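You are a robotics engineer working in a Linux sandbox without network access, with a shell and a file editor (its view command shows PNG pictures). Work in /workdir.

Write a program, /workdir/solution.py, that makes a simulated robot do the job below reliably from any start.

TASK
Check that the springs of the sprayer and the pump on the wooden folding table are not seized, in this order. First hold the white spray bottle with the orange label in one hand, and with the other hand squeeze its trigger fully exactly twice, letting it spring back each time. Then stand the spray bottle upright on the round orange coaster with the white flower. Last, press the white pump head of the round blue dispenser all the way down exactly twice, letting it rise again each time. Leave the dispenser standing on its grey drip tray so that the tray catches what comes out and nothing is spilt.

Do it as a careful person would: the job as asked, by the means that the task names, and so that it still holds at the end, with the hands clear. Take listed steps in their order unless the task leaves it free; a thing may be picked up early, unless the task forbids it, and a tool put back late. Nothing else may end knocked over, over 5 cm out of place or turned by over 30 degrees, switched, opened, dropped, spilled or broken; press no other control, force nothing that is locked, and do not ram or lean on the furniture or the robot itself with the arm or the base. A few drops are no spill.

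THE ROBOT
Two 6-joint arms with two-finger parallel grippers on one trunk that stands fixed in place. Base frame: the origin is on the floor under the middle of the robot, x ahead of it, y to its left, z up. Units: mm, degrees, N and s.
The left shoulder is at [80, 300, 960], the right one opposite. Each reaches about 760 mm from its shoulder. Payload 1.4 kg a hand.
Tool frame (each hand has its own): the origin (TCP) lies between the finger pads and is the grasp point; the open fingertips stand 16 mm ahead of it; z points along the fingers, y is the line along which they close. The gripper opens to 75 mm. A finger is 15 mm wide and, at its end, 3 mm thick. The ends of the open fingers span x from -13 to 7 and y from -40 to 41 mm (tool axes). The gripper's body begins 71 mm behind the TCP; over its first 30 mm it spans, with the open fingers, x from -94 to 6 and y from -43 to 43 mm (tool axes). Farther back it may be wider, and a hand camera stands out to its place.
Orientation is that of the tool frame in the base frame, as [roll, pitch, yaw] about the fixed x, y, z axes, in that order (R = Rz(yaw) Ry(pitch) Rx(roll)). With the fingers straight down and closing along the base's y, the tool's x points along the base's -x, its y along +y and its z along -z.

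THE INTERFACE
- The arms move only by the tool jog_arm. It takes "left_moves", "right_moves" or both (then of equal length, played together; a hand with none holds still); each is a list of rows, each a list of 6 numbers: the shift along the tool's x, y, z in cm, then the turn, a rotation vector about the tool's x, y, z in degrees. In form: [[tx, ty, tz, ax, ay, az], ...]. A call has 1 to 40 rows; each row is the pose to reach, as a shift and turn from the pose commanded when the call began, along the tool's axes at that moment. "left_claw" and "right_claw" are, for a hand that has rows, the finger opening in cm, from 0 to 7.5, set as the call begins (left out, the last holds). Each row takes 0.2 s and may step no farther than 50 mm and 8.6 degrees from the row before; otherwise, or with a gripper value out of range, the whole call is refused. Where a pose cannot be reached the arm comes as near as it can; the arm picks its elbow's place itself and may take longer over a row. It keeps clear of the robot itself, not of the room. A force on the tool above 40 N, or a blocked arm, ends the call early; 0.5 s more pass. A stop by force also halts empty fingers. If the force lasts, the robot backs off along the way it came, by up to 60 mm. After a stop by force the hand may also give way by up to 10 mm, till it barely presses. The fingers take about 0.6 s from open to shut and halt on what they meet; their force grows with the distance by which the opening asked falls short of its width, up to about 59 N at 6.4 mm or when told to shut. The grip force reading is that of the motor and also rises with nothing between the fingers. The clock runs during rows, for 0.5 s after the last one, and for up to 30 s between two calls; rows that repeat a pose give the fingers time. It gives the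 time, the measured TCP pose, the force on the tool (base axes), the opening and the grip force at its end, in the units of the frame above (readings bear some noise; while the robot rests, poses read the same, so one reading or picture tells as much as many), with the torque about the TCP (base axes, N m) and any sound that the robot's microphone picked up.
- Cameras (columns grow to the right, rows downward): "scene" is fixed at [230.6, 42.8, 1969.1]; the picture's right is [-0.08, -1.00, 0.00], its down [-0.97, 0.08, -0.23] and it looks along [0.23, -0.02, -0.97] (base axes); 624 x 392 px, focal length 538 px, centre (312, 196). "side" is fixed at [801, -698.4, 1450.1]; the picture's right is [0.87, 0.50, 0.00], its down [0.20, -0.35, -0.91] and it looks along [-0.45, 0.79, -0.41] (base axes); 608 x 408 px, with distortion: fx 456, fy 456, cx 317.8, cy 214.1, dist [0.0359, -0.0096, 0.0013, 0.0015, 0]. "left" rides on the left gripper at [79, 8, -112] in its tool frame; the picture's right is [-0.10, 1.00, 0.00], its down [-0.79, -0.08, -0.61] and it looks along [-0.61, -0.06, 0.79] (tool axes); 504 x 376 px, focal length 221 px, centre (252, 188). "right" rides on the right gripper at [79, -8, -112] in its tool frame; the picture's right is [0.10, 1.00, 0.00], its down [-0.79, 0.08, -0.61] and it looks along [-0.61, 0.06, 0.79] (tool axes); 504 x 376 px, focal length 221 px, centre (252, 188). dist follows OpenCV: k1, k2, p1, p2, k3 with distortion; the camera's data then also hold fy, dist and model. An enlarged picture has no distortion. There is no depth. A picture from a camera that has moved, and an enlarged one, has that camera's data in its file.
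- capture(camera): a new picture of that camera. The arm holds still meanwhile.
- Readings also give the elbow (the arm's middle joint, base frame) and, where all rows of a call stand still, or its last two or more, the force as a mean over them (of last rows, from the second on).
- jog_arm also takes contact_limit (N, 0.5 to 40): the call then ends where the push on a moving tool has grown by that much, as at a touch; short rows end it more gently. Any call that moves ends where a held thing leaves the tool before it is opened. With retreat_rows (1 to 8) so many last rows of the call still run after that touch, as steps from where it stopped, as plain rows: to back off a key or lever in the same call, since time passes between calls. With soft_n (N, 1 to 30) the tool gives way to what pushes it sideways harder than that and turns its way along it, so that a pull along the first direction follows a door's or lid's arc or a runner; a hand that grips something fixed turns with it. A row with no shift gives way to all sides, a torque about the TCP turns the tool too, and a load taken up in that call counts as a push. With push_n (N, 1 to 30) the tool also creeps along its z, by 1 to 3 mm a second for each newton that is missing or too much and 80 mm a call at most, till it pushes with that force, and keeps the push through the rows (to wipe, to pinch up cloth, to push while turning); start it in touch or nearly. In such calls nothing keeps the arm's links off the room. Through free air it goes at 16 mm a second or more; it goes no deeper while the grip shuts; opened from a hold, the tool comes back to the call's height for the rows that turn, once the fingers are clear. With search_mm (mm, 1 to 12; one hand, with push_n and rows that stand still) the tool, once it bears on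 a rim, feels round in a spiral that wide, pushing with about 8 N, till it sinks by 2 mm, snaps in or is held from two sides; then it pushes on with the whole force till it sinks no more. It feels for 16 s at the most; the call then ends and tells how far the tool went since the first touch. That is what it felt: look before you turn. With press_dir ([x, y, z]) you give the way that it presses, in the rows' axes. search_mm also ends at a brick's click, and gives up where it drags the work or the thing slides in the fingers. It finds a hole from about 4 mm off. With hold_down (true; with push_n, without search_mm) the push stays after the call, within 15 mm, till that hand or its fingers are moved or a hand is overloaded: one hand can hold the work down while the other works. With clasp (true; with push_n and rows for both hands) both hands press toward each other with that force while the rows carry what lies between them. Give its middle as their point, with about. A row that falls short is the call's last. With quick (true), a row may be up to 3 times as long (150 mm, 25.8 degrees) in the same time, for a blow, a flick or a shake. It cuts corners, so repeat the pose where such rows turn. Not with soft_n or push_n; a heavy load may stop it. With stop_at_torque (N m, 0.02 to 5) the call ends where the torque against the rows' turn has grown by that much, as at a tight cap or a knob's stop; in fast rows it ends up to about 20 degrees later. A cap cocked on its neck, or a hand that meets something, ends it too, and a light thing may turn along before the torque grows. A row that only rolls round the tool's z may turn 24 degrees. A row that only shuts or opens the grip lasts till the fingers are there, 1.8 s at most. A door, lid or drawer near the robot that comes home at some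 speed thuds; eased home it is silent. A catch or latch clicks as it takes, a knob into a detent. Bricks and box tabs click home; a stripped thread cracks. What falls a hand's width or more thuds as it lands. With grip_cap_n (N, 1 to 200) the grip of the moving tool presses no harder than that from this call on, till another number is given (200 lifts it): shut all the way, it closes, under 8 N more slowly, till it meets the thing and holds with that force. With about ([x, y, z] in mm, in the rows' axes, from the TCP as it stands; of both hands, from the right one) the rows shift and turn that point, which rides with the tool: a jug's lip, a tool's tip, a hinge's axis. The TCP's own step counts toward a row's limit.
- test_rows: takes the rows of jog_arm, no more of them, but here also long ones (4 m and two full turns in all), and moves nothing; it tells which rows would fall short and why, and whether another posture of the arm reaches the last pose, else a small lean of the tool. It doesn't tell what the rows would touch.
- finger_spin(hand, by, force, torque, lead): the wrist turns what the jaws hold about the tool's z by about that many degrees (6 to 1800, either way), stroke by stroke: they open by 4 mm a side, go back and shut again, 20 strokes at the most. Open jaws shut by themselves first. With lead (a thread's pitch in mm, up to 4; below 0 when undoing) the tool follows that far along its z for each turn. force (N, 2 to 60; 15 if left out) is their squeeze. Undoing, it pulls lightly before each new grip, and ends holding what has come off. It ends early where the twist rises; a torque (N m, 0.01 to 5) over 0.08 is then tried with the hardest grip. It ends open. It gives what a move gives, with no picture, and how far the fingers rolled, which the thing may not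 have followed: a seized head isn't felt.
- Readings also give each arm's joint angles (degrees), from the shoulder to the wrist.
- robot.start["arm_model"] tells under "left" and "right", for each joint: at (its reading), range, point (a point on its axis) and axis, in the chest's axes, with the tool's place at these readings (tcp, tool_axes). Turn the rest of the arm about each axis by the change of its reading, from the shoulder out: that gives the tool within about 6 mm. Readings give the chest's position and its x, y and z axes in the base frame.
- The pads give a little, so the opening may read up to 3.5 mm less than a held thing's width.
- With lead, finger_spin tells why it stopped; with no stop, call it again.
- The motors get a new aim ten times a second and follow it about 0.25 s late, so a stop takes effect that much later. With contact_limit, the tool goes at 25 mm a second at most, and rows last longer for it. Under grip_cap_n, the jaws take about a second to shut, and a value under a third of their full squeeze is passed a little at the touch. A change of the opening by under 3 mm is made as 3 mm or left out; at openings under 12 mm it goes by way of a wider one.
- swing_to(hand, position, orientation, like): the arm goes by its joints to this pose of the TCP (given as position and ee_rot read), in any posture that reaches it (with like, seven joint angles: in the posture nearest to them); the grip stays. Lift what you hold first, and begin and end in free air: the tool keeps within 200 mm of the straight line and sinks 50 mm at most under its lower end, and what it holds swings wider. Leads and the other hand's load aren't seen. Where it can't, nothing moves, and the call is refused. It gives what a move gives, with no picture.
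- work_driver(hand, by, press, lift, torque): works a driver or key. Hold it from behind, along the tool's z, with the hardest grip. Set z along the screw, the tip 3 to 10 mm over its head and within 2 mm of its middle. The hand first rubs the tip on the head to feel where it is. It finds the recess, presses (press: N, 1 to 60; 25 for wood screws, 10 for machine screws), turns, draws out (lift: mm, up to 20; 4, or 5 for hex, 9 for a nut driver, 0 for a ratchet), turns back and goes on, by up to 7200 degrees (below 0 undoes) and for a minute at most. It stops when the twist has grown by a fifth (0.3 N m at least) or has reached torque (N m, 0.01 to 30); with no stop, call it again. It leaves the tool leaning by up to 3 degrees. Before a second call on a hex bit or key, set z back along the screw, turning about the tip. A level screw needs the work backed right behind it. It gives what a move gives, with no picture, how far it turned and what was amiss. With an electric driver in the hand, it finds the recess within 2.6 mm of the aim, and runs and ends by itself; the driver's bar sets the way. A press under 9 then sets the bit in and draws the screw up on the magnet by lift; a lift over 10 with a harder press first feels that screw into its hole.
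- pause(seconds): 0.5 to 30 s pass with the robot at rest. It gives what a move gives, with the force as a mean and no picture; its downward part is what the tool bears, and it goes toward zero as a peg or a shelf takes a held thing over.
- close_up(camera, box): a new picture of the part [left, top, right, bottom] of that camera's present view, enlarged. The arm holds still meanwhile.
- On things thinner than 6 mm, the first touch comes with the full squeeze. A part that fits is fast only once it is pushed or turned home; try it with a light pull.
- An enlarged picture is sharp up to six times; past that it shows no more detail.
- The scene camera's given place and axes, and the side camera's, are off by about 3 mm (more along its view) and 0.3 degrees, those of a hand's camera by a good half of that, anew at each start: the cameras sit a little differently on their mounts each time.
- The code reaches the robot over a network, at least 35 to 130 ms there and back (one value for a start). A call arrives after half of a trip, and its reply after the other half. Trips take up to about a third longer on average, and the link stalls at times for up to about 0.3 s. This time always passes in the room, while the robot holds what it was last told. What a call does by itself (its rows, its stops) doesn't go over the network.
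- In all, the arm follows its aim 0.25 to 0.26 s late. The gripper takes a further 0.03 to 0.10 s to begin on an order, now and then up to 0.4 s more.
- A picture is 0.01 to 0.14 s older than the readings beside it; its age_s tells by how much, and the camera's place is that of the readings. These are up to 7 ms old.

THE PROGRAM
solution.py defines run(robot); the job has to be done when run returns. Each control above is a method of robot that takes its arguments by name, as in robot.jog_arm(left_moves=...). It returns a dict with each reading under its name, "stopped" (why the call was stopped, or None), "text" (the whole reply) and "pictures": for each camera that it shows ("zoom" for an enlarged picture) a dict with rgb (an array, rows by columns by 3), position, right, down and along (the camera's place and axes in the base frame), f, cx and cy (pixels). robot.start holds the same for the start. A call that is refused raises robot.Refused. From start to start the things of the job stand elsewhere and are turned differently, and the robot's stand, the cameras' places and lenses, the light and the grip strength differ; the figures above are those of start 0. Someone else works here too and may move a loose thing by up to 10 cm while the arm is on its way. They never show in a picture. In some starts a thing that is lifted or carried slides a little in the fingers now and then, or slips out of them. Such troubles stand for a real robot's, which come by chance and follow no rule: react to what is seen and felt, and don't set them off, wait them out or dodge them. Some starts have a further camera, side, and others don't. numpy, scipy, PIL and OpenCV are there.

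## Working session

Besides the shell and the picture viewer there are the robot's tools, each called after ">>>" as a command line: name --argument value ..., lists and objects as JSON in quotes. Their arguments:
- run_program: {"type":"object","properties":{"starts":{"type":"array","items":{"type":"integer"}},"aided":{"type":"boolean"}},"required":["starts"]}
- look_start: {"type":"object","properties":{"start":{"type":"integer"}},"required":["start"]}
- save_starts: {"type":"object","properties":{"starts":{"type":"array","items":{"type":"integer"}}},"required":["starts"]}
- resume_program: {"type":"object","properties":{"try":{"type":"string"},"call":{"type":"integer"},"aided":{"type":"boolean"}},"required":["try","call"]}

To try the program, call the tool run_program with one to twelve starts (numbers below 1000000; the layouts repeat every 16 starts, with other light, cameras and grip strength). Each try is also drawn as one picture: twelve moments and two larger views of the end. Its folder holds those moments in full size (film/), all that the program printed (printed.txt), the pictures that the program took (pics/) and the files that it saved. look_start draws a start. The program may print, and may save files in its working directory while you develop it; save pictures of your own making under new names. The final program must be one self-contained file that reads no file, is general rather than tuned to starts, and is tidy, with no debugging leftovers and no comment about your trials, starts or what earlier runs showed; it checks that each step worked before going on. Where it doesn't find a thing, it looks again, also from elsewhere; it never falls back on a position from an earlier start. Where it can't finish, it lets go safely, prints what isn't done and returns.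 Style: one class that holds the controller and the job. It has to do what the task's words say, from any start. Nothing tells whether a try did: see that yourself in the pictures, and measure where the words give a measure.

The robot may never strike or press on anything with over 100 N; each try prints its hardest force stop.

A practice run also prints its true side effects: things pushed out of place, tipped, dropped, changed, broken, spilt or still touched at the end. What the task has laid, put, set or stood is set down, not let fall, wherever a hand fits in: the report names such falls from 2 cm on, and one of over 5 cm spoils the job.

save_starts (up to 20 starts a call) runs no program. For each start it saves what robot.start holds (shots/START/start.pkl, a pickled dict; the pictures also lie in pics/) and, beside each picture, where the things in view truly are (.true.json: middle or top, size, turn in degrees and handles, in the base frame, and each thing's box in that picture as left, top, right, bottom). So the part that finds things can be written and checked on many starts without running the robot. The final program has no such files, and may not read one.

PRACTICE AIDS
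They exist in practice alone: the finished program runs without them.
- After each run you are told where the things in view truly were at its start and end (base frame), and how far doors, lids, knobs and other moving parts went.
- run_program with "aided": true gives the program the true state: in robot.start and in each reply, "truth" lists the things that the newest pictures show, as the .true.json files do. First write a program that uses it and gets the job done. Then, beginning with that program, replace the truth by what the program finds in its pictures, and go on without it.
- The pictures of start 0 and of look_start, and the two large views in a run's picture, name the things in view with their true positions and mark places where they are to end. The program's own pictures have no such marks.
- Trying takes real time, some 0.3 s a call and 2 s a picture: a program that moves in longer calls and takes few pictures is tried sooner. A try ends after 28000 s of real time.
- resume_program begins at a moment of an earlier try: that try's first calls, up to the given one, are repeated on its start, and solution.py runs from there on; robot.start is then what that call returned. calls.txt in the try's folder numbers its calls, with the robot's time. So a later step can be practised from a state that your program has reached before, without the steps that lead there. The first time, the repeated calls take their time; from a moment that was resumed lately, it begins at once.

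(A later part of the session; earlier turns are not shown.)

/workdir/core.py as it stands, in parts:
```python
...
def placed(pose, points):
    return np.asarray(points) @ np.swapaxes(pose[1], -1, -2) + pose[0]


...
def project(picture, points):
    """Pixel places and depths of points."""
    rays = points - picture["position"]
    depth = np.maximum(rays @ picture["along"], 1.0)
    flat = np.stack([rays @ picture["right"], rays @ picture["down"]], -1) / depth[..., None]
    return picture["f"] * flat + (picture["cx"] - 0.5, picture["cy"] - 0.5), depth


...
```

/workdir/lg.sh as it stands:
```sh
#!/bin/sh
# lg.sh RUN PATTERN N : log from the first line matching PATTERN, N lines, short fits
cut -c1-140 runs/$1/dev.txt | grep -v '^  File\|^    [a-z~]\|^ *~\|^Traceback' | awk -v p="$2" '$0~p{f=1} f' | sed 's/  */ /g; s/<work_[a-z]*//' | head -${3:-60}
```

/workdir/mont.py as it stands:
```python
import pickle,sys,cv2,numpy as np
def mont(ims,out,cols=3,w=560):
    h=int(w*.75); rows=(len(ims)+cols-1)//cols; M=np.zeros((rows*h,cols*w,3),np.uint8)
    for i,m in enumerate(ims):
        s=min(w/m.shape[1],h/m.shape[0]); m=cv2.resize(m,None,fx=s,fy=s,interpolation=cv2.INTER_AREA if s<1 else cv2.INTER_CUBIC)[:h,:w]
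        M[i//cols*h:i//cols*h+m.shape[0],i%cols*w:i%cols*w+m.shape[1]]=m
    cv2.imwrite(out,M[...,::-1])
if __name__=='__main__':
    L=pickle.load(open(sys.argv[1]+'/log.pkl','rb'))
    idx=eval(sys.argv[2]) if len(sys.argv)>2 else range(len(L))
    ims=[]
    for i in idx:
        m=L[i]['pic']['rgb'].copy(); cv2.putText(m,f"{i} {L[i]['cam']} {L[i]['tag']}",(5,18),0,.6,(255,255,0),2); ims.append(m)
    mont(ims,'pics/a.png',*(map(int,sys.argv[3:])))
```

>>> run_program --starts '[3,4,5,6,7,9,10,11,12,13,14,15]' --aided true

```text
start 3: the program ran to its end; ended at 172 s after 144 calls; force stops 0; side effects: none; picture: runs/021_start3/film.png
truly, at the start (base frame, mm): stain spray middle [570.0, -65.0, 1015.0], turned -135.0 degrees; stain spray trigger middle [596.0, -39.0, 1105.0], turned to -0.0 degrees (shut 0.0, open 20.0); orange felt coaster with transfer middle [565.0, -371.0, 882.0], turned 35.0 degrees; detergent pump middle [620.0, 117.0, 1076.0], slid to -0.0 (shut 0.0, open 18.0); detergent dispenser middle [620.0, 140.0, 980.0], turned 0.0 degrees; odds and ends tray middle [620.0, 115.0, 895.0], turned 90.0 degrees; stain kit drawer middle [647.0, 360.0, 750.0], slid to 0.0 (shut 0.0, open 336.0); kitchen scale tare button middle [714.0, -345.0, 899.0], slid to -0.0 (shut 0.0, open 2.0); stain brush middle [720.0, 280.0, 897.0], turned -80.0 degrees; blue washcloth middle [543.0, -602.0, 883.0], its own corners [[436.0, -505.0, 883.0], [444.0, -703.0, 883.0], [643.0, -695.0, 884.0], [635.0, -498.0, 884.0]], 100% lying open; sponge middle [720.0, 410.0, 896.0]; sock drawer middle [647.0, -80.0, 750.0], slid to -0.0 (shut 0.0, open 336.0); spare pacs drawer middle [647.0, -520.0, 750.0], slid to 0.0 (shut 0.0, open 336.0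); kitchen scale middle [800.0, -290.0, 889.0], turned -90.0 degrees; brass door key middle [835.0, 345.0, 881.0], turned -70.0 degrees
truly, at the end (base frame, mm): stain spray middle [574.0, -372.0, 1020.0], turned 171.0 degrees; stain spray trigger middle [610.0, -378.0, 1110.0], turned to -0.0 degrees (shut 0.0, open 20.0); orange felt coaster with transfer middle [565.0, -371.0, 882.0], turned 35.0 degrees; detergent pump middle [620.0, 117.0, 1076.0], slid to -0.0 (shut 0.0, open 18.0); detergent dispenser middle [620.0, 140.0, 980.0], turned 0.0 degrees; blue washcloth middle [543.0, -602.0, 883.0], its own corners [[436.0, -505.0, 883.0], [444.0, -703.0, 883.0], [643.0, -695.0, 884.0], [635.0, -498.0, 884.0]], 100% lying open; odds and ends tray middle [620.0, 115.0, 895.0], turned 90.0 degrees; kitchen scale tare button middle [714.0, -345.0, 899.0], slid to -0.0 (shut 0.0, open 2.0); stain brush middle [720.0, 280.0, 897.0], turned -80.0 degrees; sponge middle [720.0, 410.0, 896.0]
truly, parts that move: stain spray trigger turns from 0 (shut) to 20 (open) degrees: -0 at the start, -0 to 20 on the way, -0 at the end; detergent pump slides from 0 (shut) to 18 (open) mm: -0 at the start, -0 to 18 on the way, -0 at the end; stain kit drawer slides from 0 (shut) to 336 (open) mm: 0 at the start, 0 to 0 on the way, 0 at the end; kitchen scale tare button slides from 0 (shut) to 2 (open) mm: -0 at the start, -0 to -0 on the way, -0 at the end; sock drawer slides from 0 (shut) to 336 (open) mm: -0 at the start, -0 to -0 on the way, -0 at the end; spare pacs drawer slides from 0 (shut) to 336 (open) mm: 0 at the start, 0 to 0 on the way, 0 at the end; clothes peg leg turns from 0 (shut) to 22 (open) degrees: -0 at the start, -0 to -0 on the way, -0 at the end; clothes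 peg leg turns from 0 (shut) to 22 (open) degrees: -0 at the start, -0 to -0 on the way, -0 at the end
Trying again: the bottle is not in the right hand as it was.
The job is done.

start 4: the program ran to its end; ended at 130 s after 116 calls; force stops 0; side effects: none; picture: runs/021_start4/film.png
truly, at the start (base frame, mm): stain spray middle [535.0, -32.0, 1015.0], turned -141.0 degrees; stain spray trigger middle [563.0, -9.0, 1105.0], turned to -0.0 degrees (shut 0.0, open 20.0); orange felt coaster with transfer middle [525.0, -232.0, 882.0], turned -29.0 degrees; detergent pump middle [620.0, 205.0, 1076.0], slid to -0.0 (shut 0.0, open 18.0); odds and ends tray middle [620.0, 203.0, 895.0], turned 90.0 degrees; detergent dispenser middle [620.0, 228.0, 980.0], turned 0.0 degrees; stain kit drawer middle [647.0, 360.0, 750.0], slid to 0.0 (shut 0.0, open 336.0); kitchen scale tare button middle [714.0, -257.0, 899.0], slid to -0.0 (shut 0.0, open 2.0); stain brush middle [720.0, 368.0, 897.0], turned -80.0 degrees; blue washcloth middle [543.0, -602.0, 883.0], its own corners [[436.0, -505.0, 883.0], [444.0, -703.0, 883.0], [643.0, -695.0, 884.0], [635.0, -498.0, 884.0]], 100% lying open; sock drawer middle [647.0, -80.0, 750.0], slid to -0.0 (shut 0.0, open 336.0); spare pacs drawer middle [647.0, -520.0, 750.0], slid to 0.0 (shut 0.0, open 336.0); sponge middle [720.0, 498.0, 896.0]; kitchen scale middle [800.0, -202.0, 889.0], turned -90.0 degrees; brass door key middle [835.0, 345.0, 881.0], turned -70.0 degrees
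truly, at the end (base frame, mm): stain spray middle [534.0, -231.0, 1020.0], turned -171.0 degrees; stain spray trigger middle [570.0, -225.0, 1110.0], turned to -0.0 degrees (shut 0.0, open 20.0); orange felt coaster with transfer middle [525.0, -232.0, 882.0], turned -29.0 degrees; detergent pump middle [620.0, 205.0, 1076.0], slid to -0.0 (shut 0.0, open 18.0); detergent dispenser middle [620.0, 228.0, 980.0], turned 0.0 degrees; odds and ends tray middle [620.0, 203.0, 895.0], turned 90.0 degrees; blue washcloth middle [543.0, -602.0, 883.0], its own corners [[436.0, -505.0, 883.0], [444.0, -703.0, 883.0], [643.0, -695.0, 884.0], [635.0, -498.0, 884.0]], 100% lying open; stain brush middle [720.0, 368.0, 897.0], turned -80.0 degrees; kitchen scale tare button middle [714.0, -257.0, 899.0], slid to -0.0 (shut 0.0, open 2.0)
truly, parts that move: stain spray trigger turns from 0 (shut) to 20 (open) degrees: -0 at the start, -0 to 20 on the way, -0 at the end; detergent pump slides from 0 (shut) to 18 (open) mm: -0 at the start, -0 to 18 on the way, -0 at the end; stain kit drawer slides from 0 (shut) to 336 (open) mm: 0 at the start, 0 to 0 on the way, 0 at the end; kitchen scale tare button slides from 0 (shut) to 2 (open) mm: -0 at the start, -0 to -0 on the way, -0 at the end; sock drawer slides from 0 (shut) to 336 (open) mm: -0 at the start, -0 to -0 on the way, -0 at the end; spare pacs drawer slides from 0 (shut) to 336 (open) mm: 0 at the start, 0 to 0 on the way, 0 at the end
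The job is done.

start 5: the program ran to its end; ended at 140 s after 114 calls; force stops 0; side effects: none; picture: runs/021_start5/film.png
truly, at the start (base frame, mm): stain spray middle [537.0, 22.0, 1015.0], turned 6.0 degrees; stain spray trigger middle [500.0, 18.0, 1105.0], turned to -0.0 degrees (shut 0.0, open 20.0); orange felt coaster with transfer middle [457.0, -80.0, 882.0], turned 177.0 degrees; detergent pump middle [559.0, 177.0, 1076.0], slid to -0.0 (shut 0.0, open 18.0); odds and ends tray middle [559.0, 175.0, 895.0], turned 90.0 degrees; detergent dispenser middle [559.0, 200.0, 980.0], turned 0.0 degrees; kitchen scale tare button middle [653.0, -285.0, 899.0], slid to -0.0 (shut 0.0, open 2.0); stain brush middle [659.0, 340.0, 897.0], turned -80.0 degrees; stain kit drawer middle [647.0, 360.0, 750.0], slid to 0.0 (shut 0.0, open 336.0); sponge middle [659.0, 470.0, 896.0]; blue washcloth middle [543.0, -602.0, 883.0], its own corners [[436.0, -505.0, 883.0], [444.0, -703.0, 883.0], [643.0, -695.0, 884.0], [635.0, -498.0, 884.0]], 100% lying open; kitchen scale middle [739.0, -230.0, 889.0], turned -90.0 degrees; spare pacs drawer middle [647.0, -520.0, 750.0], slid to 0.0 (shut 0.0, open 336.0); sock drawer middle [647.0, -80.0, 750.0], slid to -0.0 (shut 0.0, open 336.0); dosing cup middle [769.0, 510.0, 910.0], turned -90.0 degrees; brass door key middle [835.0, 345.0, 881.0], turned -70.0 degrees
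truly, at the end (base frame, mm): stain spray middle [459.0, -80.0, 1020.0], turned 29.0 degrees; stain spray trigger middle [427.0, -97.0, 1110.0], turned to -0.0 degrees (shut 0.0, open 20.0); orange felt coaster with transfer middle [457.0, -80.0, 882.0], turned 177.0 degrees; detergent pump middle [559.0, 177.0, 1076.0], slid to -0.0 (shut 0.0, open 18.0); detergent dispenser middle [559.0, 200.0, 980.0], turned 0.0 degrees; odds and ends tray middle [559.0, 175.0, 895.0], turned 90.0 degrees; stain brush middle [659.0, 340.0, 897.0], turned -80.0 degrees; kitchen scale tare button middle [653.0, -285.0, 899.0], slid to -0.0 (shut 0.0, open 2.0); sponge middle [659.0, 470.0, 896.0]; blue washcloth middle [543.0, -602.0, 883.0], its own corners [[436.0, -505.0, 883.0], [444.0, -703.0, 883.0], [643.0, -695.0, 884.0], [635.0, -498.0, 884.0]], 100% lying open
truly, parts that move: stain spray trigger turns from 0 (shut) to 20 (open) degrees: -0 at the start, -0 to 20 on the way, -0 at the end; detergent pump slides from 0 (shut) to 18 (open) mm: -0 at the start, -0 to 18 on the way, -0 at the end; kitchen scale tare button slides from 0 (shut) to 2 (open) mm: -0 at the start, -0 to -0 on the way, -0 at the end; stain kit drawer slides from 0 (shut) to 336 (open) mm: 0 at the start, 0 to 0 on the way, 0 at the end; spare pacs drawer slides from 0 (shut) to 336 (open) mm: 0 at the start, 0 to 0 on the way, 0 at the end; sock drawer slides from 0 (shut) to 336 (open) mm: -0 at the start, -0 to -0 on the way, -0 at the end; clothes peg leg turns from 0 (shut) to 22 (open) degrees: -0 at the start, -0 to -0 on the way, -0 at the end; clothes peg leg turns from 0 (shut) to 22 (open) degrees: -0 at the start, -0 to -0 on the way, -0 at the end
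The job is done.

start 6: the program ran to its end; ended at 136 s after 117 calls; force stops 0; side effects: none; picture: runs/021_start6/film.png
truly, at the start (base frame, mm): stain spray middle [610.0, -32.0, 1015.0], turned 7.0 degrees; stain spray trigger middle [573.0, -37.0, 1105.0], turned to -0.0 degrees (shut 0.0, open 20.0); orange felt coaster with transfer middle [554.0, -250.0, 882.0], turned 105.0 degrees; detergent pump middle [563.0, 127.0, 1076.0], slid to -0.0 (shut 0.0, open 18.0); detergent dispenser middle [563.0, 150.0, 980.0], turned 0.0 degrees; odds and ends tray middle [563.0, 125.0, 895.0], turned 90.0 degrees; kitchen scale tare button middle [657.0, -335.0, 899.0], slid to -0.0 (shut 0.0, open 2.0); stain brush middle [663.0, 290.0, 897.0], turned -80.0 degrees; stain kit drawer middle [647.0, 310.0, 750.0], slid to 0.0 (shut 0.0, open 336.0); sponge middle [663.0, 420.0, 896.0]; sock drawer middle [647.0, -130.0, 750.0], slid to -0.0 (shut 0.0, open 336.0); kitchen scale middle [743.0, -280.0, 889.0], turned -90.0 degrees; blue washcloth middle [543.0, -652.0, 883.0], its own corners [[436.0, -555.0, 883.0], [444.0, -753.0, 883.0], [643.0, -745.0, 884.0], [635.0, -548.0, 884.0]], 100% lying open; spare pacs drawer middle [647.0, -570.0, 750.0], slid to 0.0 (shut 0.0, open 336.0); dosing cup middle [773.0, 460.0, 910.0], turned -90.0 degrees; brass door key middle [835.0, 295.0, 881.0], turned -70.0 degrees
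truly, at the end (base frame, mm): stain spray middle [555.0, -248.0, 1020.0], turned 6.0 degrees; stain spray trigger middle [519.0, -251.0, 1110.0], turned to -0.0 degrees (shut 0.0, open 20.0); orange felt coaster with transfer middle [554.0, -250.0, 882.0], turned 105.0 degrees; detergent pump middle [563.0, 149.0, 1078.0], slid to -0.0 (shut 0.0, open 18.0); detergent dispenser middle [563.0, 159.0, 980.0], turned 0.0 degrees; kitchen scale tare button middle [657.0, -335.0, 899.0], slid to -0.0 (shut 0.0, open 2.0); odds and ends tray middle [563.0, 125.0, 895.0], turned 90.0 degrees; stain brush middle [663.0, 290.0, 897.0], turned -80.0 degrees; blue washcloth middle [543.0, -652.0, 883.0], its own corners [[436.0, -555.0, 883.0], [444.0, -753.0, 883.0], [643.0, -745.0, 884.0], [635.0, -548.0, 884.0]], 100% lying open
truly, parts that move: stain spray trigger turns from 0 (shut) to 20 (open) degrees: -0 at the start, -0 to 20 on the way, -0 at the end; detergent pump slides from 0 (shut) to 18 (open) mm: -0 at the start, -0 to 18 on the way, -0 at the end; kitchen scale tare button slides from 0 (shut) to 2 (open) mm: -0 at the start, -0 to -0 on the way, -0 at the end; stain kit drawer slides from 0 (shut) to 336 (open) mm: 0 at the start, 0 to 0 on the way, 0 at the end; sock drawer slides from 0 (shut) to 336 (open) mm: -0 at the start, -0 to -0 on the way, -0 at the end; spare pacs drawer slides from 0 (shut) to 336 (open) mm: 0 at the start, 0 to 0 on the way, 0 at the end; clothes peg leg turns from 0 (shut) to 22 (open) degrees: -0 at the start, -0 to -0 on the way, -0 at the end; clothes peg leg turns from 0 (shut) to 22 (open) degrees: -0 at the start, -0 to -0 on the way, -0 at the end
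The job is done.

start 7: the program ran to its end; ended at 134 s after 114 calls; force stops 0; side effects: none; picture: runs/021_start7/film.png
truly, at the start (base frame, mm): stain spray middle [508.0, -79.0, 1015.0], turned 3.0 degrees; stain spray trigger middle [471.0, -81.0, 1105.0], turned to -0.0 degrees (shut 0.0, open 20.0); orange felt coaster with transfer middle [444.0, -324.0, 882.0], turned -112.0 degrees; detergent pump middle [537.0, 177.0, 1076.0], slid to -0.0 (shut 0.0, open 18.0); odds and ends tray middle [537.0, 175.0, 895.0], turned 90.0 degrees; detergent dispenser middle [537.0, 200.0, 980.0], turned 0.0 degrees; kitchen scale tare button middle [631.0, -285.0, 899.0], slid to -0.0 (shut 0.0, open 2.0); stain kit drawer middle [597.0, 360.0, 750.0], slid to 0.0 (shut 0.0, open 336.0); stain brush middle [637.0, 340.0, 897.0], turned -80.0 degrees; blue washcloth middle [493.0, -602.0, 883.0], its own corners [[386.0, -505.0, 883.0], [394.0, -703.0, 883.0], [593.0, -695.0, 884.0], [585.0, -498.0, 884.0]], 100% lying open; sponge middle [637.0, 470.0, 896.0]; spare pacs drawer middle [597.0, -520.0, 750.0], slid to 0.0 (shut 0.0, open 336.0); sock drawer middle [597.0, -80.0, 750.0], slid to -0.0 (shut 0.0, open 336.0); kitchen scale middle [717.0, -230.0, 889.0], turned -90.0 degrees
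truly, at the end (base frame, mm): stain spray middle [448.0, -324.0, 1020.0], turned -5.0 degrees; stain spray trigger middle [411.0, -321.0, 1110.0], turned to -0.0 degrees (shut 0.0, open 20.0); orange felt coaster with transfer middle [444.0, -324.0, 882.0], turned -112.0 degrees; detergent pump middle [537.0, 177.0, 1076.0], slid to -0.0 (shut 0.0, open 18.0); detergent dispenser middle [537.0, 200.0, 980.0], turned 0.0 degrees; odds and ends tray middle [537.0, 175.0, 895.0], turned 90.0 degrees; kitchen scale tare button middle [631.0, -285.0, 899.0], slid to -0.0 (shut 0.0, open 2.0); stain brush middle [637.0, 340.0, 897.0], turned -80.0 degrees; blue washcloth middle [493.0, -602.0, 883.0], its own corners [[386.0, -505.0, 883.0], [394.0, -703.0, 883.0], [593.0, -695.0, 884.0], [585.0, -498.0, 884.0]], 100% lying open; sponge middle [637.0, 470.0, 896.0]; kitchen scale middle [717.0, -230.0, 889.0], turned -90.0 degrees
truly, parts that move: stain spray trigger turns from 0 (shut) to 20 (open) degrees: -0 at the start, -0 to 20 on the way, -0 at the end; detergent pump slides from 0 (shut) to 18 (open) mm: -0 at the start, -0 to 18 on the way, -0 at the end; kitchen scale tare button slides from 0 (shut) to 2 (open) mm: -0 at the start, -0 to -0 on the way, -0 at the end; stain kit drawer slides from 0 (shut) to 336 (open) mm: 0 at the start, 0 to 0 on the way, 0 at the end; spare pacs drawer slides from 0 (shut) to 336 (open) mm: 0 at the start, 0 to 0 on the way, 0 at the end; sock drawer slides from 0 (shut) to 336 (open) mm: -0 at the start, -0 to -0 on the way, -0 at the end; clothes peg leg turns from 0 (shut) to 22 (open) degrees: -0 at the start, -0 to -0 on the way, -0 at the end; clothes peg leg turns from 0 (shut) to 22 (open) degrees: -0 at the start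, -0 to -0 on the way, -0 at the end
The job is done.

start 9: the program ran to its end; ended at 143 s after 116 calls; force stops 0; side effects: none; picture: runs/021_start9/film.png
truly, at the start (base frame, mm): stain spray middle [532.0, -30.0, 1015.0], turned -23.0 degrees; stain spray trigger middle [498.0, -16.0, 1105.0], turned to -0.0 degrees (shut 0.0, open 20.0); orange felt coaster with transfer middle [449.0, -251.0, 882.0], turned -65.0 degrees; detergent pump middle [570.0, 209.0, 1076.0], slid to -0.0 (shut 0.0, open 18.0); odds and ends tray middle [570.0, 207.0, 895.0], turned 90.0 degrees; detergent dispenser middle [570.0, 232.0, 980.0], turned 0.0 degrees; stain kit drawer middle [597.0, 360.0, 750.0], slid to 0.0 (shut 0.0, open 336.0); blue washcloth middle [493.0, -602.0, 883.0], its own corners [[386.0, -505.0, 883.0], [394.0, -703.0, 883.0], [593.0, -695.0, 884.0], [585.0, -498.0, 884.0]], 100% lying open; kitchen scale tare button middle [664.0, -253.0, 899.0], slid to -0.0 (shut 0.0, open 2.0); stain brush middle [670.0, 372.0, 897.0], turned -80.0 degrees; spare pacs drawer middle [597.0, -520.0, 750.0], slid to 0.0 (shut 0.0, open 336.0); sock drawer middle [597.0, -80.0, 750.0], slid to -0.0 (shut 0.0, open 336.0); sponge middle [670.0, 502.0, 896.0]
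truly, at the end (base frame, mm): stain spray middle [450.0, -257.0, 1020.0], turned 5.0 degrees; stain spray trigger middle [413.0, -260.0, 1110.0], turned to -0.0 degrees (shut 0.0, open 20.0); orange felt coaster with transfer middle [446.0, -256.0, 882.0], turned -66.0 degrees; detergent pump middle [570.0, 209.0, 1076.0], slid to -0.0 (shut 0.0, open 18.0); detergent dispenser middle [570.0, 232.0, 980.0], turned 0.0 degrees; odds and ends tray middle [570.0, 207.0, 895.0], turned 90.0 degrees; blue washcloth middle [493.0, -602.0, 883.0], its own corners [[386.0, -505.0, 883.0], [394.0, -703.0, 883.0], [593.0, -695.0, 884.0], [585.0, -498.0, 884.0]], 100% lying open; stain brush middle [670.0, 372.0, 897.0], turned -80.0 degrees; kitchen scale tare button middle [664.0, -253.0, 899.0], slid to -0.0 (shut 0.0, open 2.0); sponge middle [670.0, 502.0, 896.0]
truly, parts that move: stain spray trigger turns from 0 (shut) to 20 (open) degrees: -0 at the start, -0 to 20 on the way, -0 at the end; detergent pump slides from 0 (shut) to 18 (open) mm: -0 at the start, -0 to 18 on the way, -0 at the end; stain kit drawer slides from 0 (shut) to 336 (open) mm: 0 at the start, 0 to 0 on the way, 0 at the end; kitchen scale tare button slides from 0 (shut) to 2 (open) mm: -0 at the start, -0 to -0 on the way, -0 at the end; spare pacs drawer slides from 0 (shut) to 336 (open) mm: 0 at the start, 0 to 0 on the way, 0 at the end; sock drawer slides from 0 (shut) to 336 (open) mm: -0 at the start, -0 to -0 on the way, -0 at the end; clothes peg leg turns from 0 (shut) to 22 (open) degrees: -0 at the start, -0 to -0 on the way, -0 at the end; clothes peg leg turns from 0 (shut) to 22 (open) degrees: -0 at the start, -0 to -0 on the way, -0 at the end
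The job is done.

start 10: the program ran to its end; ended at 169 s after 139 calls; force stops 0; side effects: none; picture: runs/021_start10/film.png
truly, at the start (base frame, mm): stain spray middle [601.0, -11.0, 1015.0], turned 103.0 degrees; stain spray trigger middle [609.0, -47.0, 1105.0], turned to -0.0 degrees (shut 0.0, open 20.0); orange felt coaster with transfer middle [503.0, -258.0, 882.0], turned -23.0 degrees; detergent pump middle [579.0, 177.0, 1076.0], slid to -0.0 (shut 0.0, open 18.0); odds and ends tray middle [579.0, 175.0, 895.0], turned 90.0 degrees; detergent dispenser middle [579.0, 200.0, 980.0], turned 0.0 degrees; kitchen scale tare button middle [673.0, -285.0, 899.0], slid to -0.0 (shut 0.0, open 2.0); stain brush middle [679.0, 340.0, 897.0], turned -80.0 degrees; stain kit drawer middle [647.0, 360.0, 750.0], slid to 0.0 (shut 0.0, open 336.0); blue washcloth middle [543.0, -602.0, 883.0], its own corners [[436.0, -505.0, 883.0], [444.0, -703.0, 883.0], [643.0, -695.0, 884.0], [635.0, -498.0, 884.0]], 100% lying open; sponge middle [679.0, 470.0, 896.0]; spare pacs drawer middle [647.0, -520.0, 750.0], slid to 0.0 (shut 0.0, open 336.0); sock drawer middle [647.0, -80.0, 750.0], slid to -0.0 (shut 0.0, open 336.0); kitchen scale middle [759.0, -230.0, 889.0], turned -90.0 degrees; brass door key middle [835.0, 345.0, 881.0], turned -70.0 degrees; dosing cup middle [789.0, 510.0, 910.0], turned -90.0 degrees
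truly, at the end (base frame, mm): stain spray middle [510.0, -259.0, 1020.0], turned 6.0 degrees; stain spray trigger middle [474.0, -263.0, 1110.0], turned to -0.0 degrees (shut 0.0, open 20.0); orange felt coaster with transfer middle [503.0, -259.0, 882.0], turned -23.0 degrees; detergent pump middle [579.0, 177.0, 1076.0], slid to -0.0 (shut 0.0, open 18.0); detergent dispenser middle [579.0, 200.0, 980.0], turned 0.0 degrees; odds and ends tray middle [579.0, 175.0, 895.0], turned 90.0 degrees; kitchen scale tare button middle [673.0, -285.0, 899.0], slid to -0.0 (shut 0.0, open 2.0); blue washcloth middle [543.0, -602.0, 883.0], its own corners [[436.0, -505.0, 883.0], [444.0, -703.0, 883.0], [643.0, -695.0, 884.0], [635.0, -498.0, 884.0]], 100% lying open; stain brush middle [679.0, 340.0, 897.0], turned -80.0 degrees; sponge middle [679.0, 470.0, 896.0]
truly, parts that move: stain spray trigger turns from 0 (shut) to 20 (open) degrees: -0 at the start, -0 to 20 on the way, -0 at the end; detergent pump slides from 0 (shut) to 18 (open) mm: -0 at the start, -0 to 18 on the way, -0 at the end; kitchen scale tare button slides from 0 (shut) to 2 (open) mm: -0 at the start, -0 to -0 on the way, -0 at the end; stain kit drawer slides from 0 (shut) to 336 (open) mm: 0 at the start, 0 to 0 on the way, 0 at the end; spare pacs drawer slides from 0 (shut) to 336 (open) mm: 0 at the start, 0 to 0 on the way, 0 at the end; sock drawer slides from 0 (shut) to 336 (open) mm: -0 at the start, -0 to -0 on the way, -0 at the end; clothes peg leg turns from 0 (shut) to 22 (open) degrees: -0 at the start, -0 to -0 on the way, -0 at the end; clothes peg leg turns from 0 (shut) to 22 (open) degrees: -0 at the start, -0 to -0 on the way, -0 at the end
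The job is done.

start 11: the program ran to its end; ended at 148 s after 118 calls; force stops 0; side effects: none; picture: runs/021_start11/film.png
truly, at the start (base frame, mm): stain spray middle [514.0, -21.0, 1015.0], turned 170.0 degrees; stain spray trigger middle [551.0, -28.0, 1105.0], turned to -0.0 degrees (shut 0.0, open 20.0); orange felt coaster with transfer middle [596.0, -272.0, 882.0], turned -86.0 degrees; detergent pump middle [620.0, 217.0, 1076.0], slid to -0.0 (shut 0.0, open 18.0); odds and ends tray middle [620.0, 215.0, 895.0], turned 90.0 degrees; detergent dispenser middle [620.0, 240.0, 980.0], turned 0.0 degrees; stain kit drawer middle [647.0, 360.0, 750.0], slid to 0.0 (shut 0.0, open 336.0); kitchen scale tare button middle [714.0, -245.0, 899.0], slid to -0.0 (shut 0.0, open 2.0); stain brush middle [720.0, 380.0, 897.0], turned -80.0 degrees; blue washcloth middle [543.0, -602.0, 883.0], its own corners [[436.0, -505.0, 883.0], [444.0, -703.0, 883.0], [643.0, -695.0, 884.0], [635.0, -498.0, 884.0]], 100% lying open; sock drawer middle [647.0, -80.0, 750.0], slid to -0.0 (shut 0.0, open 336.0); spare pacs drawer middle [647.0, -520.0, 750.0], slid to 0.0 (shut 0.0, open 336.0); sponge middle [720.0, 510.0, 896.0]; kitchen scale middle [800.0, -190.0, 889.0], turned -90.0 degrees; brass door key middle [835.0, 345.0, 881.0], turned -70.0 degrees
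truly, at the end (base frame, mm): stain spray middle [605.0, -270.0, 1020.0], turned -180.0 degrees; stain spray trigger middle [641.0, -270.0, 1110.0], turned to -0.0 degrees (shut 0.0, open 20.0); orange felt coaster with transfer middle [596.0, -272.0, 882.0], turned -86.0 degrees; detergent pump middle [620.0, 217.0, 1076.0], slid to -0.0 (shut 0.0, open 18.0); detergent dispenser middle [620.0, 240.0, 980.0], turned 0.0 degrees; odds and ends tray middle [620.0, 215.0, 895.0], turned 90.0 degrees; blue washcloth middle [543.0, -602.0, 883.0], its own corners [[436.0, -505.0, 883.0], [444.0, -703.0, 883.0], [643.0, -695.0, 884.0], [635.0, -498.0, 884.0]], 100% lying open
truly, parts that move: stain spray trigger turns from 0 (shut) to 20 (open) degrees: -0 at the start, -0 to 20 on the way, -0 at the end; detergent pump slides from 0 (shut) to 18 (open) mm: -0 at the start, -0 to 18 on the way, -0 at the end; stain kit drawer slides from 0 (shut) to 336 (open) mm: 0 at the start, 0 to 0 on the way, 0 at the end; kitchen scale tare button slides from 0 (shut) to 2 (open) mm: -0 at the start, -0 to -0 on the way, -0 at the end; sock drawer slides from 0 (shut) to 336 (open) mm: -0 at the start, -0 to -0 on the way, -0 at the end; spare pacs drawer slides from 0 (shut) to 336 (open) mm: 0 at the start, 0 to 0 on the way, 0 at the end; hand crank washer lid turns from 0 (shut) to 105 (open) degrees: -0 at the start, -0 to -0 on the way, -0 at the end; hand washer crank turns from 0 (shut) to 360 (open) degrees: -0.1 at the start, -0.1 to -0.1 on the way, -0.1 at the end
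The job is done.

start 12: the program ran to its end; ended at 187 s after 158 calls; force stops 0; side effects: none; picture: runs/021_start12/film.png
truly, at the start (base frame, mm): stain spray middle [588.0, -157.0, 1015.0], turned 76.0 degrees; stain spray trigger middle [580.0, -193.0, 1105.0], turned to -0.0 degrees (shut 0.0, open 20.0); orange felt coaster with transfer middle [495.0, -294.0, 882.0], turned -70.0 degrees; detergent pump middle [588.0, 127.0, 1076.0], slid to -0.0 (shut 0.0, open 18.0); detergent dispenser middle [588.0, 150.0, 980.0], turned 0.0 degrees; odds and ends tray middle [588.0, 125.0, 895.0], turned 90.0 degrees; kitchen scale tare button middle [682.0, -335.0, 899.0], slid to -0.0 (shut 0.0, open 2.0); stain kit drawer middle [647.0, 310.0, 750.0], slid to 0.0 (shut 0.0, open 336.0); stain brush middle [688.0, 290.0, 897.0], turned -80.0 degrees; sponge middle [688.0, 420.0, 896.0]; sock drawer middle [647.0, -130.0, 750.0], slid to -0.0 (shut 0.0, open 336.0); kitchen scale middle [768.0, -280.0, 889.0], turned -90.0 degrees; blue washcloth middle [543.0, -652.0, 883.0], its own corners [[436.0, -555.0, 883.0], [444.0, -753.0, 883.0], [643.0, -745.0, 884.0], [635.0, -548.0, 884.0]], 100% lying open; spare pacs drawer middle [647.0, -570.0, 750.0], slid to 0.0 (shut 0.0, open 336.0); dosing cup middle [798.0, 460.0, 910.0], turned -90.0 degrees; brass door key middle [835.0, 295.0, 881.0], turned -70.0 degrees
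truly, at the end (base frame, mm): stain spray middle [497.0, -293.0, 1020.0], turned 0.0 degrees; stain spray trigger middle [460.0, -293.0, 1110.0], turned to -0.0 degrees (shut 0.0, open 20.0); orange felt coaster with transfer middle [495.0, -294.0, 882.0], turned -71.0 degrees; detergent pump middle [588.0, 127.0, 1076.0], slid to -0.0 (shut 0.0, open 18.0); detergent dispenser middle [588.0, 150.0, 980.0], turned 0.0 degrees; odds and ends tray middle [588.0, 125.0, 895.0], turned 90.0 degrees; kitchen scale tare button middle [682.0, -335.0, 899.0], slid to -0.0 (shut 0.0, open 2.0); stain brush middle [688.0, 290.0, 897.0], turned -80.0 degrees; sponge middle [688.0, 420.0, 896.0]
truly, parts that move: stain spray trigger turns from 0 (shut) to 20 (open) degrees: -0 at the start, -0 to 20 on the way, -0 at the end; detergent pump slides from 0 (shut) to 18 (open) mm: -0 at the start, -0 to 18 on the way, -0 at the end; kitchen scale tare button slides from 0 (shut) to 2 (open) mm: -0 at the start, -0 to -0 on the way, -0 at the end; stain kit drawer slides from 0 (shut) to 336 (open) mm: 0 at the start, 0 to 0 on the way, 0 at the end; sock drawer slides from 0 (shut) to 336 (open) mm: -0 at the start, -0 to -0 on the way, -0 at the end; spare pacs drawer slides from 0 (shut) to 336 (open) mm: 0 at the start, 0 to 0 on the way, 0 at the end; clothes peg leg turns from 0 (shut) to 22 (open) degrees: -0 at the start, -0 to -0 on the way, -0 at the end; clothes peg leg turns from 0 (shut) to 22 (open) degrees: -0 at the start, -0 to -0 on the way, -0 at the end
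The job is done.

start 13: the program ran to its end; ended at 139 s after 119 calls; force stops 0; side effects: spilled 4 ml or g; picture: runs/021_start13/film.png
truly, at the start (base frame, mm): stain spray middle [654.0, -33.0, 1015.0], turned 23.0 degrees; stain spray trigger middle [620.0, -47.0, 1105.0], turned to -0.0 degrees (shut 0.0, open 20.0); orange felt coaster with transfer middle [520.0, -262.0, 882.0], turned -52.0 degrees; detergent pump middle [670.0, 149.0, 1076.0], slid to -0.0 (shut 0.0, open 18.0); detergent dispenser middle [670.0, 172.0, 980.0], turned 0.0 degrees; odds and ends tray middle [670.0, 147.0, 895.0], turned 90.0 degrees; stain kit drawer middle [697.0, 360.0, 750.0], slid to 0.0 (shut 0.0, open 336.0); blue washcloth middle [593.0, -602.0, 883.0], its own corners [[486.0, -505.0, 883.0], [494.0, -703.0, 883.0], [693.0, -695.0, 884.0], [685.0, -498.0, 884.0]], 100% lying open; kitchen scale tare button middle [764.0, -313.0, 899.0], slid to -0.0 (shut 0.0, open 2.0); stain brush middle [770.0, 312.0, 897.0], turned -80.0 degrees; spare pacs drawer middle [697.0, -520.0, 750.0], slid to 0.0 (shut 0.0, open 336.0); sock drawer middle [697.0, -80.0, 750.0], slid to -0.0 (shut 0.0, open 336.0); sponge middle [770.0, 442.0, 896.0]
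truly, at the end (base frame, mm): stain spray middle [523.0, -262.0, 1020.0], turned 6.0 degrees; stain spray trigger middle [487.0, -266.0, 1110.0], turned to -0.0 degrees (shut 0.0, open 20.0); orange felt coaster with transfer middle [520.0, -262.0, 882.0], turned -52.0 degrees; detergent pump middle [670.0, 149.0, 1076.0], slid to -0.0 (shut 0.0, open 18.0); detergent dispenser middle [670.0, 172.0, 980.0], turned 0.0 degrees; blue washcloth middle [593.0, -602.0, 883.0], its own corners [[486.0, -505.0, 883.0], [494.0, -703.0, 883.0], [693.0, -695.0, 884.0], [685.0, -498.0, 884.0]], 100% lying open; odds and ends tray middle [670.0, 147.0, 895.0], turned 90.0 degrees
truly, parts that move: stain spray trigger turns from 0 (shut) to 20 (open) degrees: -0 at the start, -0 to 20 on the way, -0 at the end; detergent pump slides from 0 (shut) to 18 (open) mm: -0 at the start, -0 to 18 on the way, -0 at the end; stain kit drawer slides from 0 (shut) to 336 (open) mm: 0 at the start, 0 to 0 on the way, 0 at the end; kitchen scale tare button slides from 0 (shut) to 2 (open) mm: -0 at the start, -0 to -0 on the way, -0 at the end; spare pacs drawer slides from 0 (shut) to 336 (open) mm: 0 at the start, 0 to 0 on the way, 0 at the end; sock drawer slides from 0 (shut) to 336 (open) mm: -0 at the start, -0 to -0 on the way, -0 at the end; clothes peg leg turns from 0 (shut) to 22 (open) degrees: -0 at the start, -0 to -0 on the way, -0 at the end; clothes peg leg turns from 0 (shut) to 22 (open) degrees: -0 at the start, -0 to -0 on the way, -0 at the end
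The job is done.

start 14: the program ran to its end; ended at 175 s after 142 calls; force stops 0; side effects: none; picture: runs/021_start14/film.png
truly, at the start (base frame, mm): stain spray middle [489.0, -67.0, 1015.0], turned -47.0 degrees; stain spray trigger middle [464.0, -40.0, 1105.0], turned to -0.0 degrees (shut 0.0, open 20.0); orange felt coaster with transfer middle [473.0, -247.0, 882.0], turned -152.0 degrees; detergent pump middle [576.0, 127.0, 1076.0], slid to -0.0 (shut 0.0, open 18.0); detergent dispenser middle [576.0, 150.0, 980.0], turned 0.0 degrees; odds and ends tray middle [576.0, 125.0, 895.0], turned 90.0 degrees; kitchen scale tare button middle [670.0, -335.0, 899.0], slid to -0.0 (shut 0.0, open 2.0); stain brush middle [676.0, 290.0, 897.0], turned -80.0 degrees; stain kit drawer middle [647.0, 310.0, 750.0], slid to 0.0 (shut 0.0, open 336.0); sponge middle [676.0, 420.0, 896.0]; sock drawer middle [647.0, -130.0, 750.0], slid to -0.0 (shut 0.0, open 336.0); kitchen scale middle [756.0, -280.0, 889.0], turned -90.0 degrees; blue washcloth middle [543.0, -652.0, 883.0], its own corners [[436.0, -555.0, 883.0], [444.0, -753.0, 883.0], [643.0, -745.0, 884.0], [635.0, -548.0, 884.0]], 100% lying open; spare pacs drawer middle [647.0, -570.0, 750.0], slid to 0.0 (shut 0.0, open 336.0); dosing cup middle [786.0, 460.0, 910.0], turned -90.0 degrees; brass door key middle [835.0, 295.0, 881.0], turned -70.0 degrees
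truly, at the end (base frame, mm): stain spray middle [475.0, -246.0, 1020.0], turned 9.0 degrees; stain spray trigger middle [439.0, -252.0, 1110.0], turned to -0.0 degrees (shut 0.0, open 20.0); orange felt coaster with transfer middle [473.0, -248.0, 882.0], turned -153.0 degrees; detergent pump middle [576.0, 127.0, 1076.0], slid to -0.0 (shut 0.0, open 18.0); detergent dispenser middle [576.0, 150.0, 980.0], turned 0.0 degrees; kitchen scale tare button middle [670.0, -335.0, 899.0], slid to -0.0 (shut 0.0, open 2.0); odds and ends tray middle [576.0, 125.0, 895.0], turned 90.0 degrees; stain brush middle [676.0, 290.0, 897.0], turned -80.0 degrees; sponge middle [676.0, 420.0, 896.0]; blue washcloth middle [543.0, -652.0, 883.0], its own corners [[436.0, -555.0, 883.0], [444.0, -753.0, 883.0], [643.0, -745.0, 884.0], [635.0, -548.0, 884.0]], 100% lying open
truly, parts that move: stain spray trigger turns from 0 (shut) to 20 (open) degrees: -0 at the start, -0 to 20 on the way, -0 at the end; detergent pump slides from 0 (shut) to 18 (open) mm: -0 at the start, -0 to 18 on the way, -0 at the end; kitchen scale tare button slides from 0 (shut) to 2 (open) mm: -0 at the start, -0 to -0 on the way, -0 at the end; stain kit drawer slides from 0 (shut) to 336 (open) mm: 0 at the start, 0 to 0 on the way, 0 at the end; sock drawer slides from 0 (shut) to 336 (open) mm: -0 at the start, -0 to -0 on the way, -0 at the end; spare pacs drawer slides from 0 (shut) to 336 (open) mm: 0 at the start, 0 to 0 on the way, 0 at the end
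The job is done.

start 15: the program ran to its end; ended at 139 s after 115 calls; force stops 0; side effects: none; picture: runs/021_start15/film.png
truly, at the start (base frame, mm): stain spray middle [597.0, -86.0, 1015.0], turned -133.0 degrees; stain spray trigger middle [622.0, -59.0, 1105.0], turned to -0.0 degrees (shut 0.0, open 20.0); orange felt coaster with transfer middle [559.0, -247.0, 882.0], turned 45.0 degrees; detergent pump middle [590.0, 127.0, 1076.0], slid to -0.0 (shut 0.0, open 18.0); detergent dispenser middle [590.0, 150.0, 980.0], turned 0.0 degrees; odds and ends tray middle [590.0, 125.0, 895.0], turned 90.0 degrees; stain kit drawer middle [647.0, 310.0, 750.0], slid to 0.0 (shut 0.0, open 336.0); kitchen scale tare button middle [684.0, -335.0, 899.0], slid to -0.0 (shut 0.0, open 2.0); stain brush middle [690.0, 290.0, 897.0], turned -80.0 degrees; sponge middle [690.0, 420.0, 896.0]; sock drawer middle [647.0, -130.0, 750.0], slid to -0.0 (shut 0.0, open 336.0); kitchen scale middle [770.0, -280.0, 889.0], turned -90.0 degrees; blue washcloth middle [543.0, -652.0, 883.0], its own corners [[436.0, -555.0, 883.0], [444.0, -753.0, 883.0], [643.0, -745.0, 884.0], [635.0, -548.0, 884.0]], 100% lying open; spare pacs drawer middle [647.0, -570.0, 750.0], slid to 0.0 (shut 0.0, open 336.0); dosing cup middle [800.0, 460.0, 910.0], turned -90.0 degrees; brass door key middle [835.0, 295.0, 881.0], turned -70.0 degrees
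truly, at the end (base frame, mm): stain spray middle [567.0, -245.0, 1020.0], turned -172.0 degrees; stain spray trigger middle [604.0, -240.0, 1110.0], turned to -0.0 degrees (shut 0.0, open 20.0); orange felt coaster with transfer middle [559.0, -247.0, 882.0], turned 45.0 degrees; detergent pump middle [590.0, 127.0, 1076.0], slid to -0.0 (shut 0.0, open 18.0); detergent dispenser middle [590.0, 150.0, 980.0], turned 0.0 degrees; odds and ends tray middle [590.0, 125.0, 895.0], turned 90.0 degrees; stain brush middle [690.0, 290.0, 897.0], turned -80.0 degrees; sponge middle [690.0, 420.0, 896.0]; blue washcloth middle [543.0, -652.0, 883.0], its own corners [[436.0, -555.0, 883.0], [444.0, -753.0, 883.0], [643.0, -745.0, 884.0], [635.0, -548.0, 884.0]], 100% lying open
truly, parts that move: stain spray trigger turns from 0 (shut) to 20 (open) degrees: -0 at the start, -0 to 20 on the way, -0 at the end; detergent pump slides from 0 (shut) to 18 (open) mm: -0 at the start, -0 to 18 on the way, -0 at the end; stain kit drawer slides from 0 (shut) to 336 (open) mm: 0 at the start, 0 to 0 on the way, 0 at the end; kitchen scale tare button slides from 0 (shut) to 2 (open) mm: -0 at the start, -0 to -0 on the way, -0 at the end; sock drawer slides from 0 (shut) to 336 (open) mm: -0 at the start, -0 to -0 on the way, -0 at the end; spare pacs drawer slides from 0 (shut) to 336 (open) mm: 0 at the start, 0 to 0 on the way, 0 at the end; clothes peg leg turns from 0 (shut) to 22 (open) degrees: -0 at the start, -0 to -0 on the way, -0 at the end; clothes peg leg turns from 0 (shut) to 22 (open) degrees: -0 at the start, -0 to -0 on the way, -0 at the end
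The job is done.
```

```bash
cd /workdir && python sm.py 021; for s in 6 13; do echo "== $s"; ./lg.sh 021_start$s ' UP ' 60 | grep -v 'fit#\|creep'; done
```

```text
021_start3 t 171.2 trig 20.0 -0.0 20.0 -0.0 w 50.0 50.0 | pull -0.6 -0.8 -1.0 | pump 18.0 -0.0 18.0 -0.0 dep 18.4 18.3 | off 10 -1 tilt 0
      !!! Trying again: the bottle is not in the right hand as it was.
      low: look_in#9=0.25
021_start4 t 129.0 trig 20.0 -0.0 20.0 -0.0 w 49.9 51.2 | pull -0.8 -0.6 -0.5 | pump 18.0 -0.0 18.0 -0.0 dep 18.3 18.8 | off 7 3 tilt 2
      low: 
021_start5 t 139.4 trig 20.0 -0.0 20.0 -0.0 w 52.1 52.4 | pull -0.3 -0.4 0.0 | pump 18.0 -0.0 18.0 -0.0 dep 19.7 19.5 | off 2 0 tilt 0
      low: 
021_start6 t 135.1 trig 20.0 -0.0 20.0 -0.0 w 47.7 47.7 | pull -1.0 -1.1 -1.0 | pump 18.0 -0.0 18.0 -0.0 dep 16.0 16.5 16.2 | off 1 2 tilt 0
      low: measure#32=0.56
021_start7 t 133.8 trig 20.0 -0.0 20.0 -0.0 w 52.0 52.0 | pull -0.7 -1.4 -1.5 | pump 18.0 -0.0 18.0 -0.0 dep 16.7 16.3 | off 4 0 tilt 0
      low: sight#11=0.53
021_start9 t 141.7 trig 20.0 -0.0 20.0 -0.0 w 52.5 52.5 | pull -0.4 -0.9 -0.7 | pump 18.0 -0.0 18.0 -0.0 dep 17.3 17.4 | off 4 0 tilt 0
      low: 
021_start10 t 168.1 trig 20.0 -0.0 20.0 -0.0 w 52.2 52.6 | pull -1.4 -1.5 -1.1 | pump 18.0 -0.0 18.0 -0.0 dep 16.7 18.3 | off 7 -1 tilt 0
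      low: 
021_start11 t 146.7 trig 20.0 -0.0 20.0 -0.0 w 52.2 51.9 | pull -1.0 -0.6 -1.1 | pump 18.0 -0.0 18.0 -0.0 dep 19.2 19.3 | off 9 2 tilt 0
      low: 
021_start12 t 185.8 trig 20.0 -0.0 20.0 -0.0 w 52.4 52.2 | pull -0.4 -0.5 -0.5 | pump 18.0 -0.0 18.0 -0.0 dep 16.1 16.0 | off 3 1 tilt 0
      low: 
021_start13 t 138.2 trig 20.0 -0.0 20.0 -0.0 w 49.7 50.4 | pull 0.6 0.2 -0.5 | pump 18.0 -0.0 18.0 -0.0 dep 15.6 16.2 15.3 15.2 | off 3 0 tilt 0
      low: sight#18=0.59
021_start14 t 174.5 trig 20.0 -0.0 20.0 -0.0 w 52.3 52.0 | pull -1.8 -1.3 -1.2 | pump 18.0 -0.0 18.0 -0.0 dep 18.6 18.5 | off 2 1 tilt 0
      low: 
021_start15 t 137.9 trig 20.0 -0.0 20.0 -0.0 w 51.8 52.2 | pull -0.9 -0.8 -1.0 | pump 18.0 -0.0 18.0 -0.0 dep 18.6 18.5 | off 8 3 tilt 2
      low: 
== 6
 UP True true -0.0
 93 110.0 L press [553.6, 169.0, 1098.7] h-55 t18.0 b-0.0 F [8, 1, 4] w 0.0 14.8 
 94 111.3 L press [553.9, 175.3, 1071.5] h-54 t18.1 b-19.9 F [2, -1, 20] w 0.0 14.7 
 TRUE detergent pump 18.0
 DEPTH 16.0 true 18.0 b-20.0 most 26.1
 96 112.8 L press [556.3, 176.6, 1065.0] h-55 t19.1 b-25.4 F [1, -1, 24] w 0.0 15.4 
 DEPTH 16.5 true 18.0 b-25.1 most 26.4
 98 116.0 L press [551.1, 166.9, 1109.6] h-56 t18.5 b0.4 F [-2, 0, -3] w 0.0 14.8 
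 TRUE detergent pump -0.0
 99 117.6 L work_pump [520.1, 218.0, 1112.0] h-55 t18.1 b0.7 F [2, 0, -1] w 0.0 15.3 
 UP True true -0.0
107 126.0 L press [555.2, 169.3, 1098.5] h-55 t17.7 b-0.6 F [5, 0, 3] w 0.0 15.0 
108 127.3 L press [554.2, 183.0, 1070.8] h-53 t19.0 b-18.5 F [2, 0, 18] w 0.0 15.0 
 TRUE detergent pump 18.0
 TRUE detergent disp [563.0, 156.0, 980.0, 0.0, 5]
 DEPTH 16.2 true 18.0 b-18.5 most 26.3
110 129.9 L press [551.4, 172.1, 1115.3] h-55 t17.9 b-0.2 F [0, 0, 0] w 0.0 15.1 
 TRUE detergent pump -0.0
 TRUE detergent disp [563.0, 159.0, 980.0, 0.0, 7]
111 131.3 L work_pump [518.2, 219.4, 1107.1] h-55 t18.5 b0.0 F [4, 0, 2] w 0.0 14.5 
 UP True true -0.0
113 132.7 L work_pump [473.6, 280.9, 1108.7] h-55 t25.1 b0.4 F [2, 0, 0] w 0.0 15.2 
=== CLEAR
114 135.1 L travel<withdraw [340.7, 343.6, 1126.3] h1 t18.7 b-0.7 F [0, 1, 2] w 0.0 14.9 
!!! The job is done.
== 13
 UP True true -0.0
 93 111.2 L press [658.4, 191.9, 1100.4] h-49 t13.5 b-0.7 F [7, 1, 3] w 0.0 18.4 
 94 113.6 L press [654.5, 198.0, 1071.0] h-50 t14.4 b-19.3 F [-4, 0, 18] w 0.0 18.4 
 TRUE detergent pump 18.0
 DEPTH 15.6 true 18.0 b-19.2 most 20.7
 96 114.8 L press [658.1, 197.9, 1067.8] h-50 t14.5 b-20.4 F [-1, 0, 19] w 0.0 18.0 
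 DEPTH 16.2 true 18.0 b-20.4 most 20.6
 98 117.6 L press [654.6, 193.4, 1119.3] h-50 t13.9 b0.0 F [-14, 0, -5] w 0.0 18.3 
 TRUE detergent pump -0.0
 99 118.9 L work_pump [618.7, 237.9, 1110.4] h-50 t13.8 b-0.3 F [10, 0, 3] w 0.0 18.3 
 UP True true -0.0
107 127.2 L press [656.3, 191.8, 1099.5] h-50 t13.6 b-0.4 F [6, 0, 3] w 0.0 17.7 
108 129.3 L press [652.2, 197.0, 1070.2] h-50 t15.0 b-18.7 F [0, -1, 20] w 0.0 18.4 
 TRUE detergent pump 18.0
 DEPTH 15.3 true 18.0 b-18.8 most 20.8
110 130.5 L press [656.0, 197.9, 1069.7] h-50 t14.7 b-19.9 F [1, -2, 20] w 0.0 18.1 
 DEPTH 15.2 true 18.0 b-20.0 most 20.8
112 133.2 L press [654.1, 193.4, 1114.7] h-50 t14.1 b0.0 F [-13, 0, -5] w 0.0 18.6 
 TRUE detergent pump -0.0
113 134.6 L work_pump [617.5, 240.1, 1106.8] h-50 t14.0 b-0.4 F [4, 0, 1] w 0.0 18.3 
 UP True true -0.0
115 136.0 L work_pump [570.3, 296.6, 1103.1] h-50 t25.4 b-0.2 F [-2, -2, -4] w 0.0 18.3 
=== CLEAR
116 138.2 L travel<withdraw [341.9, 341.7, 1122.8] h1 t18.8 b-1.0 F [1, -1, 3] w 0.0 18.1 
```

```bash
cd /workdir && cat > pud.py <<'E'
import pickle,glob,sys,numpy as np,cv2
from core import *
from mont import mont
ims=[]
for d in sorted(sum((glob.glob('runs/'+a+'*') for a in sys.argv[1:]),[]),key=lambda s:int(s.split('start')[1])):
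    L=pickle.load(open(d+'/log.pkl','rb')); e=[e for e in L if e['cam'] in('scene','side')][-1]; p=e['pic']; D=e['things']['dispenser']
    U,V=np.meshgrid(np.arange(60,170,.4),np.arange(50,-50,-.4))
    px=project(p,placed(D,np.stack([U,V,0*U],-1)))[0].astype('f4')
    m=cv2.remap(p['rgb'],px,None,cv2.INTER_CUBIC); cv2.putText(m,d[5:].replace('_start',' '),(5,20),0,.7,(255,255,0),2); ims.append(m)
mont(ims,'pics/a.png',6,250)
E
python pud.py 020 021
```

```text
(no output)
```

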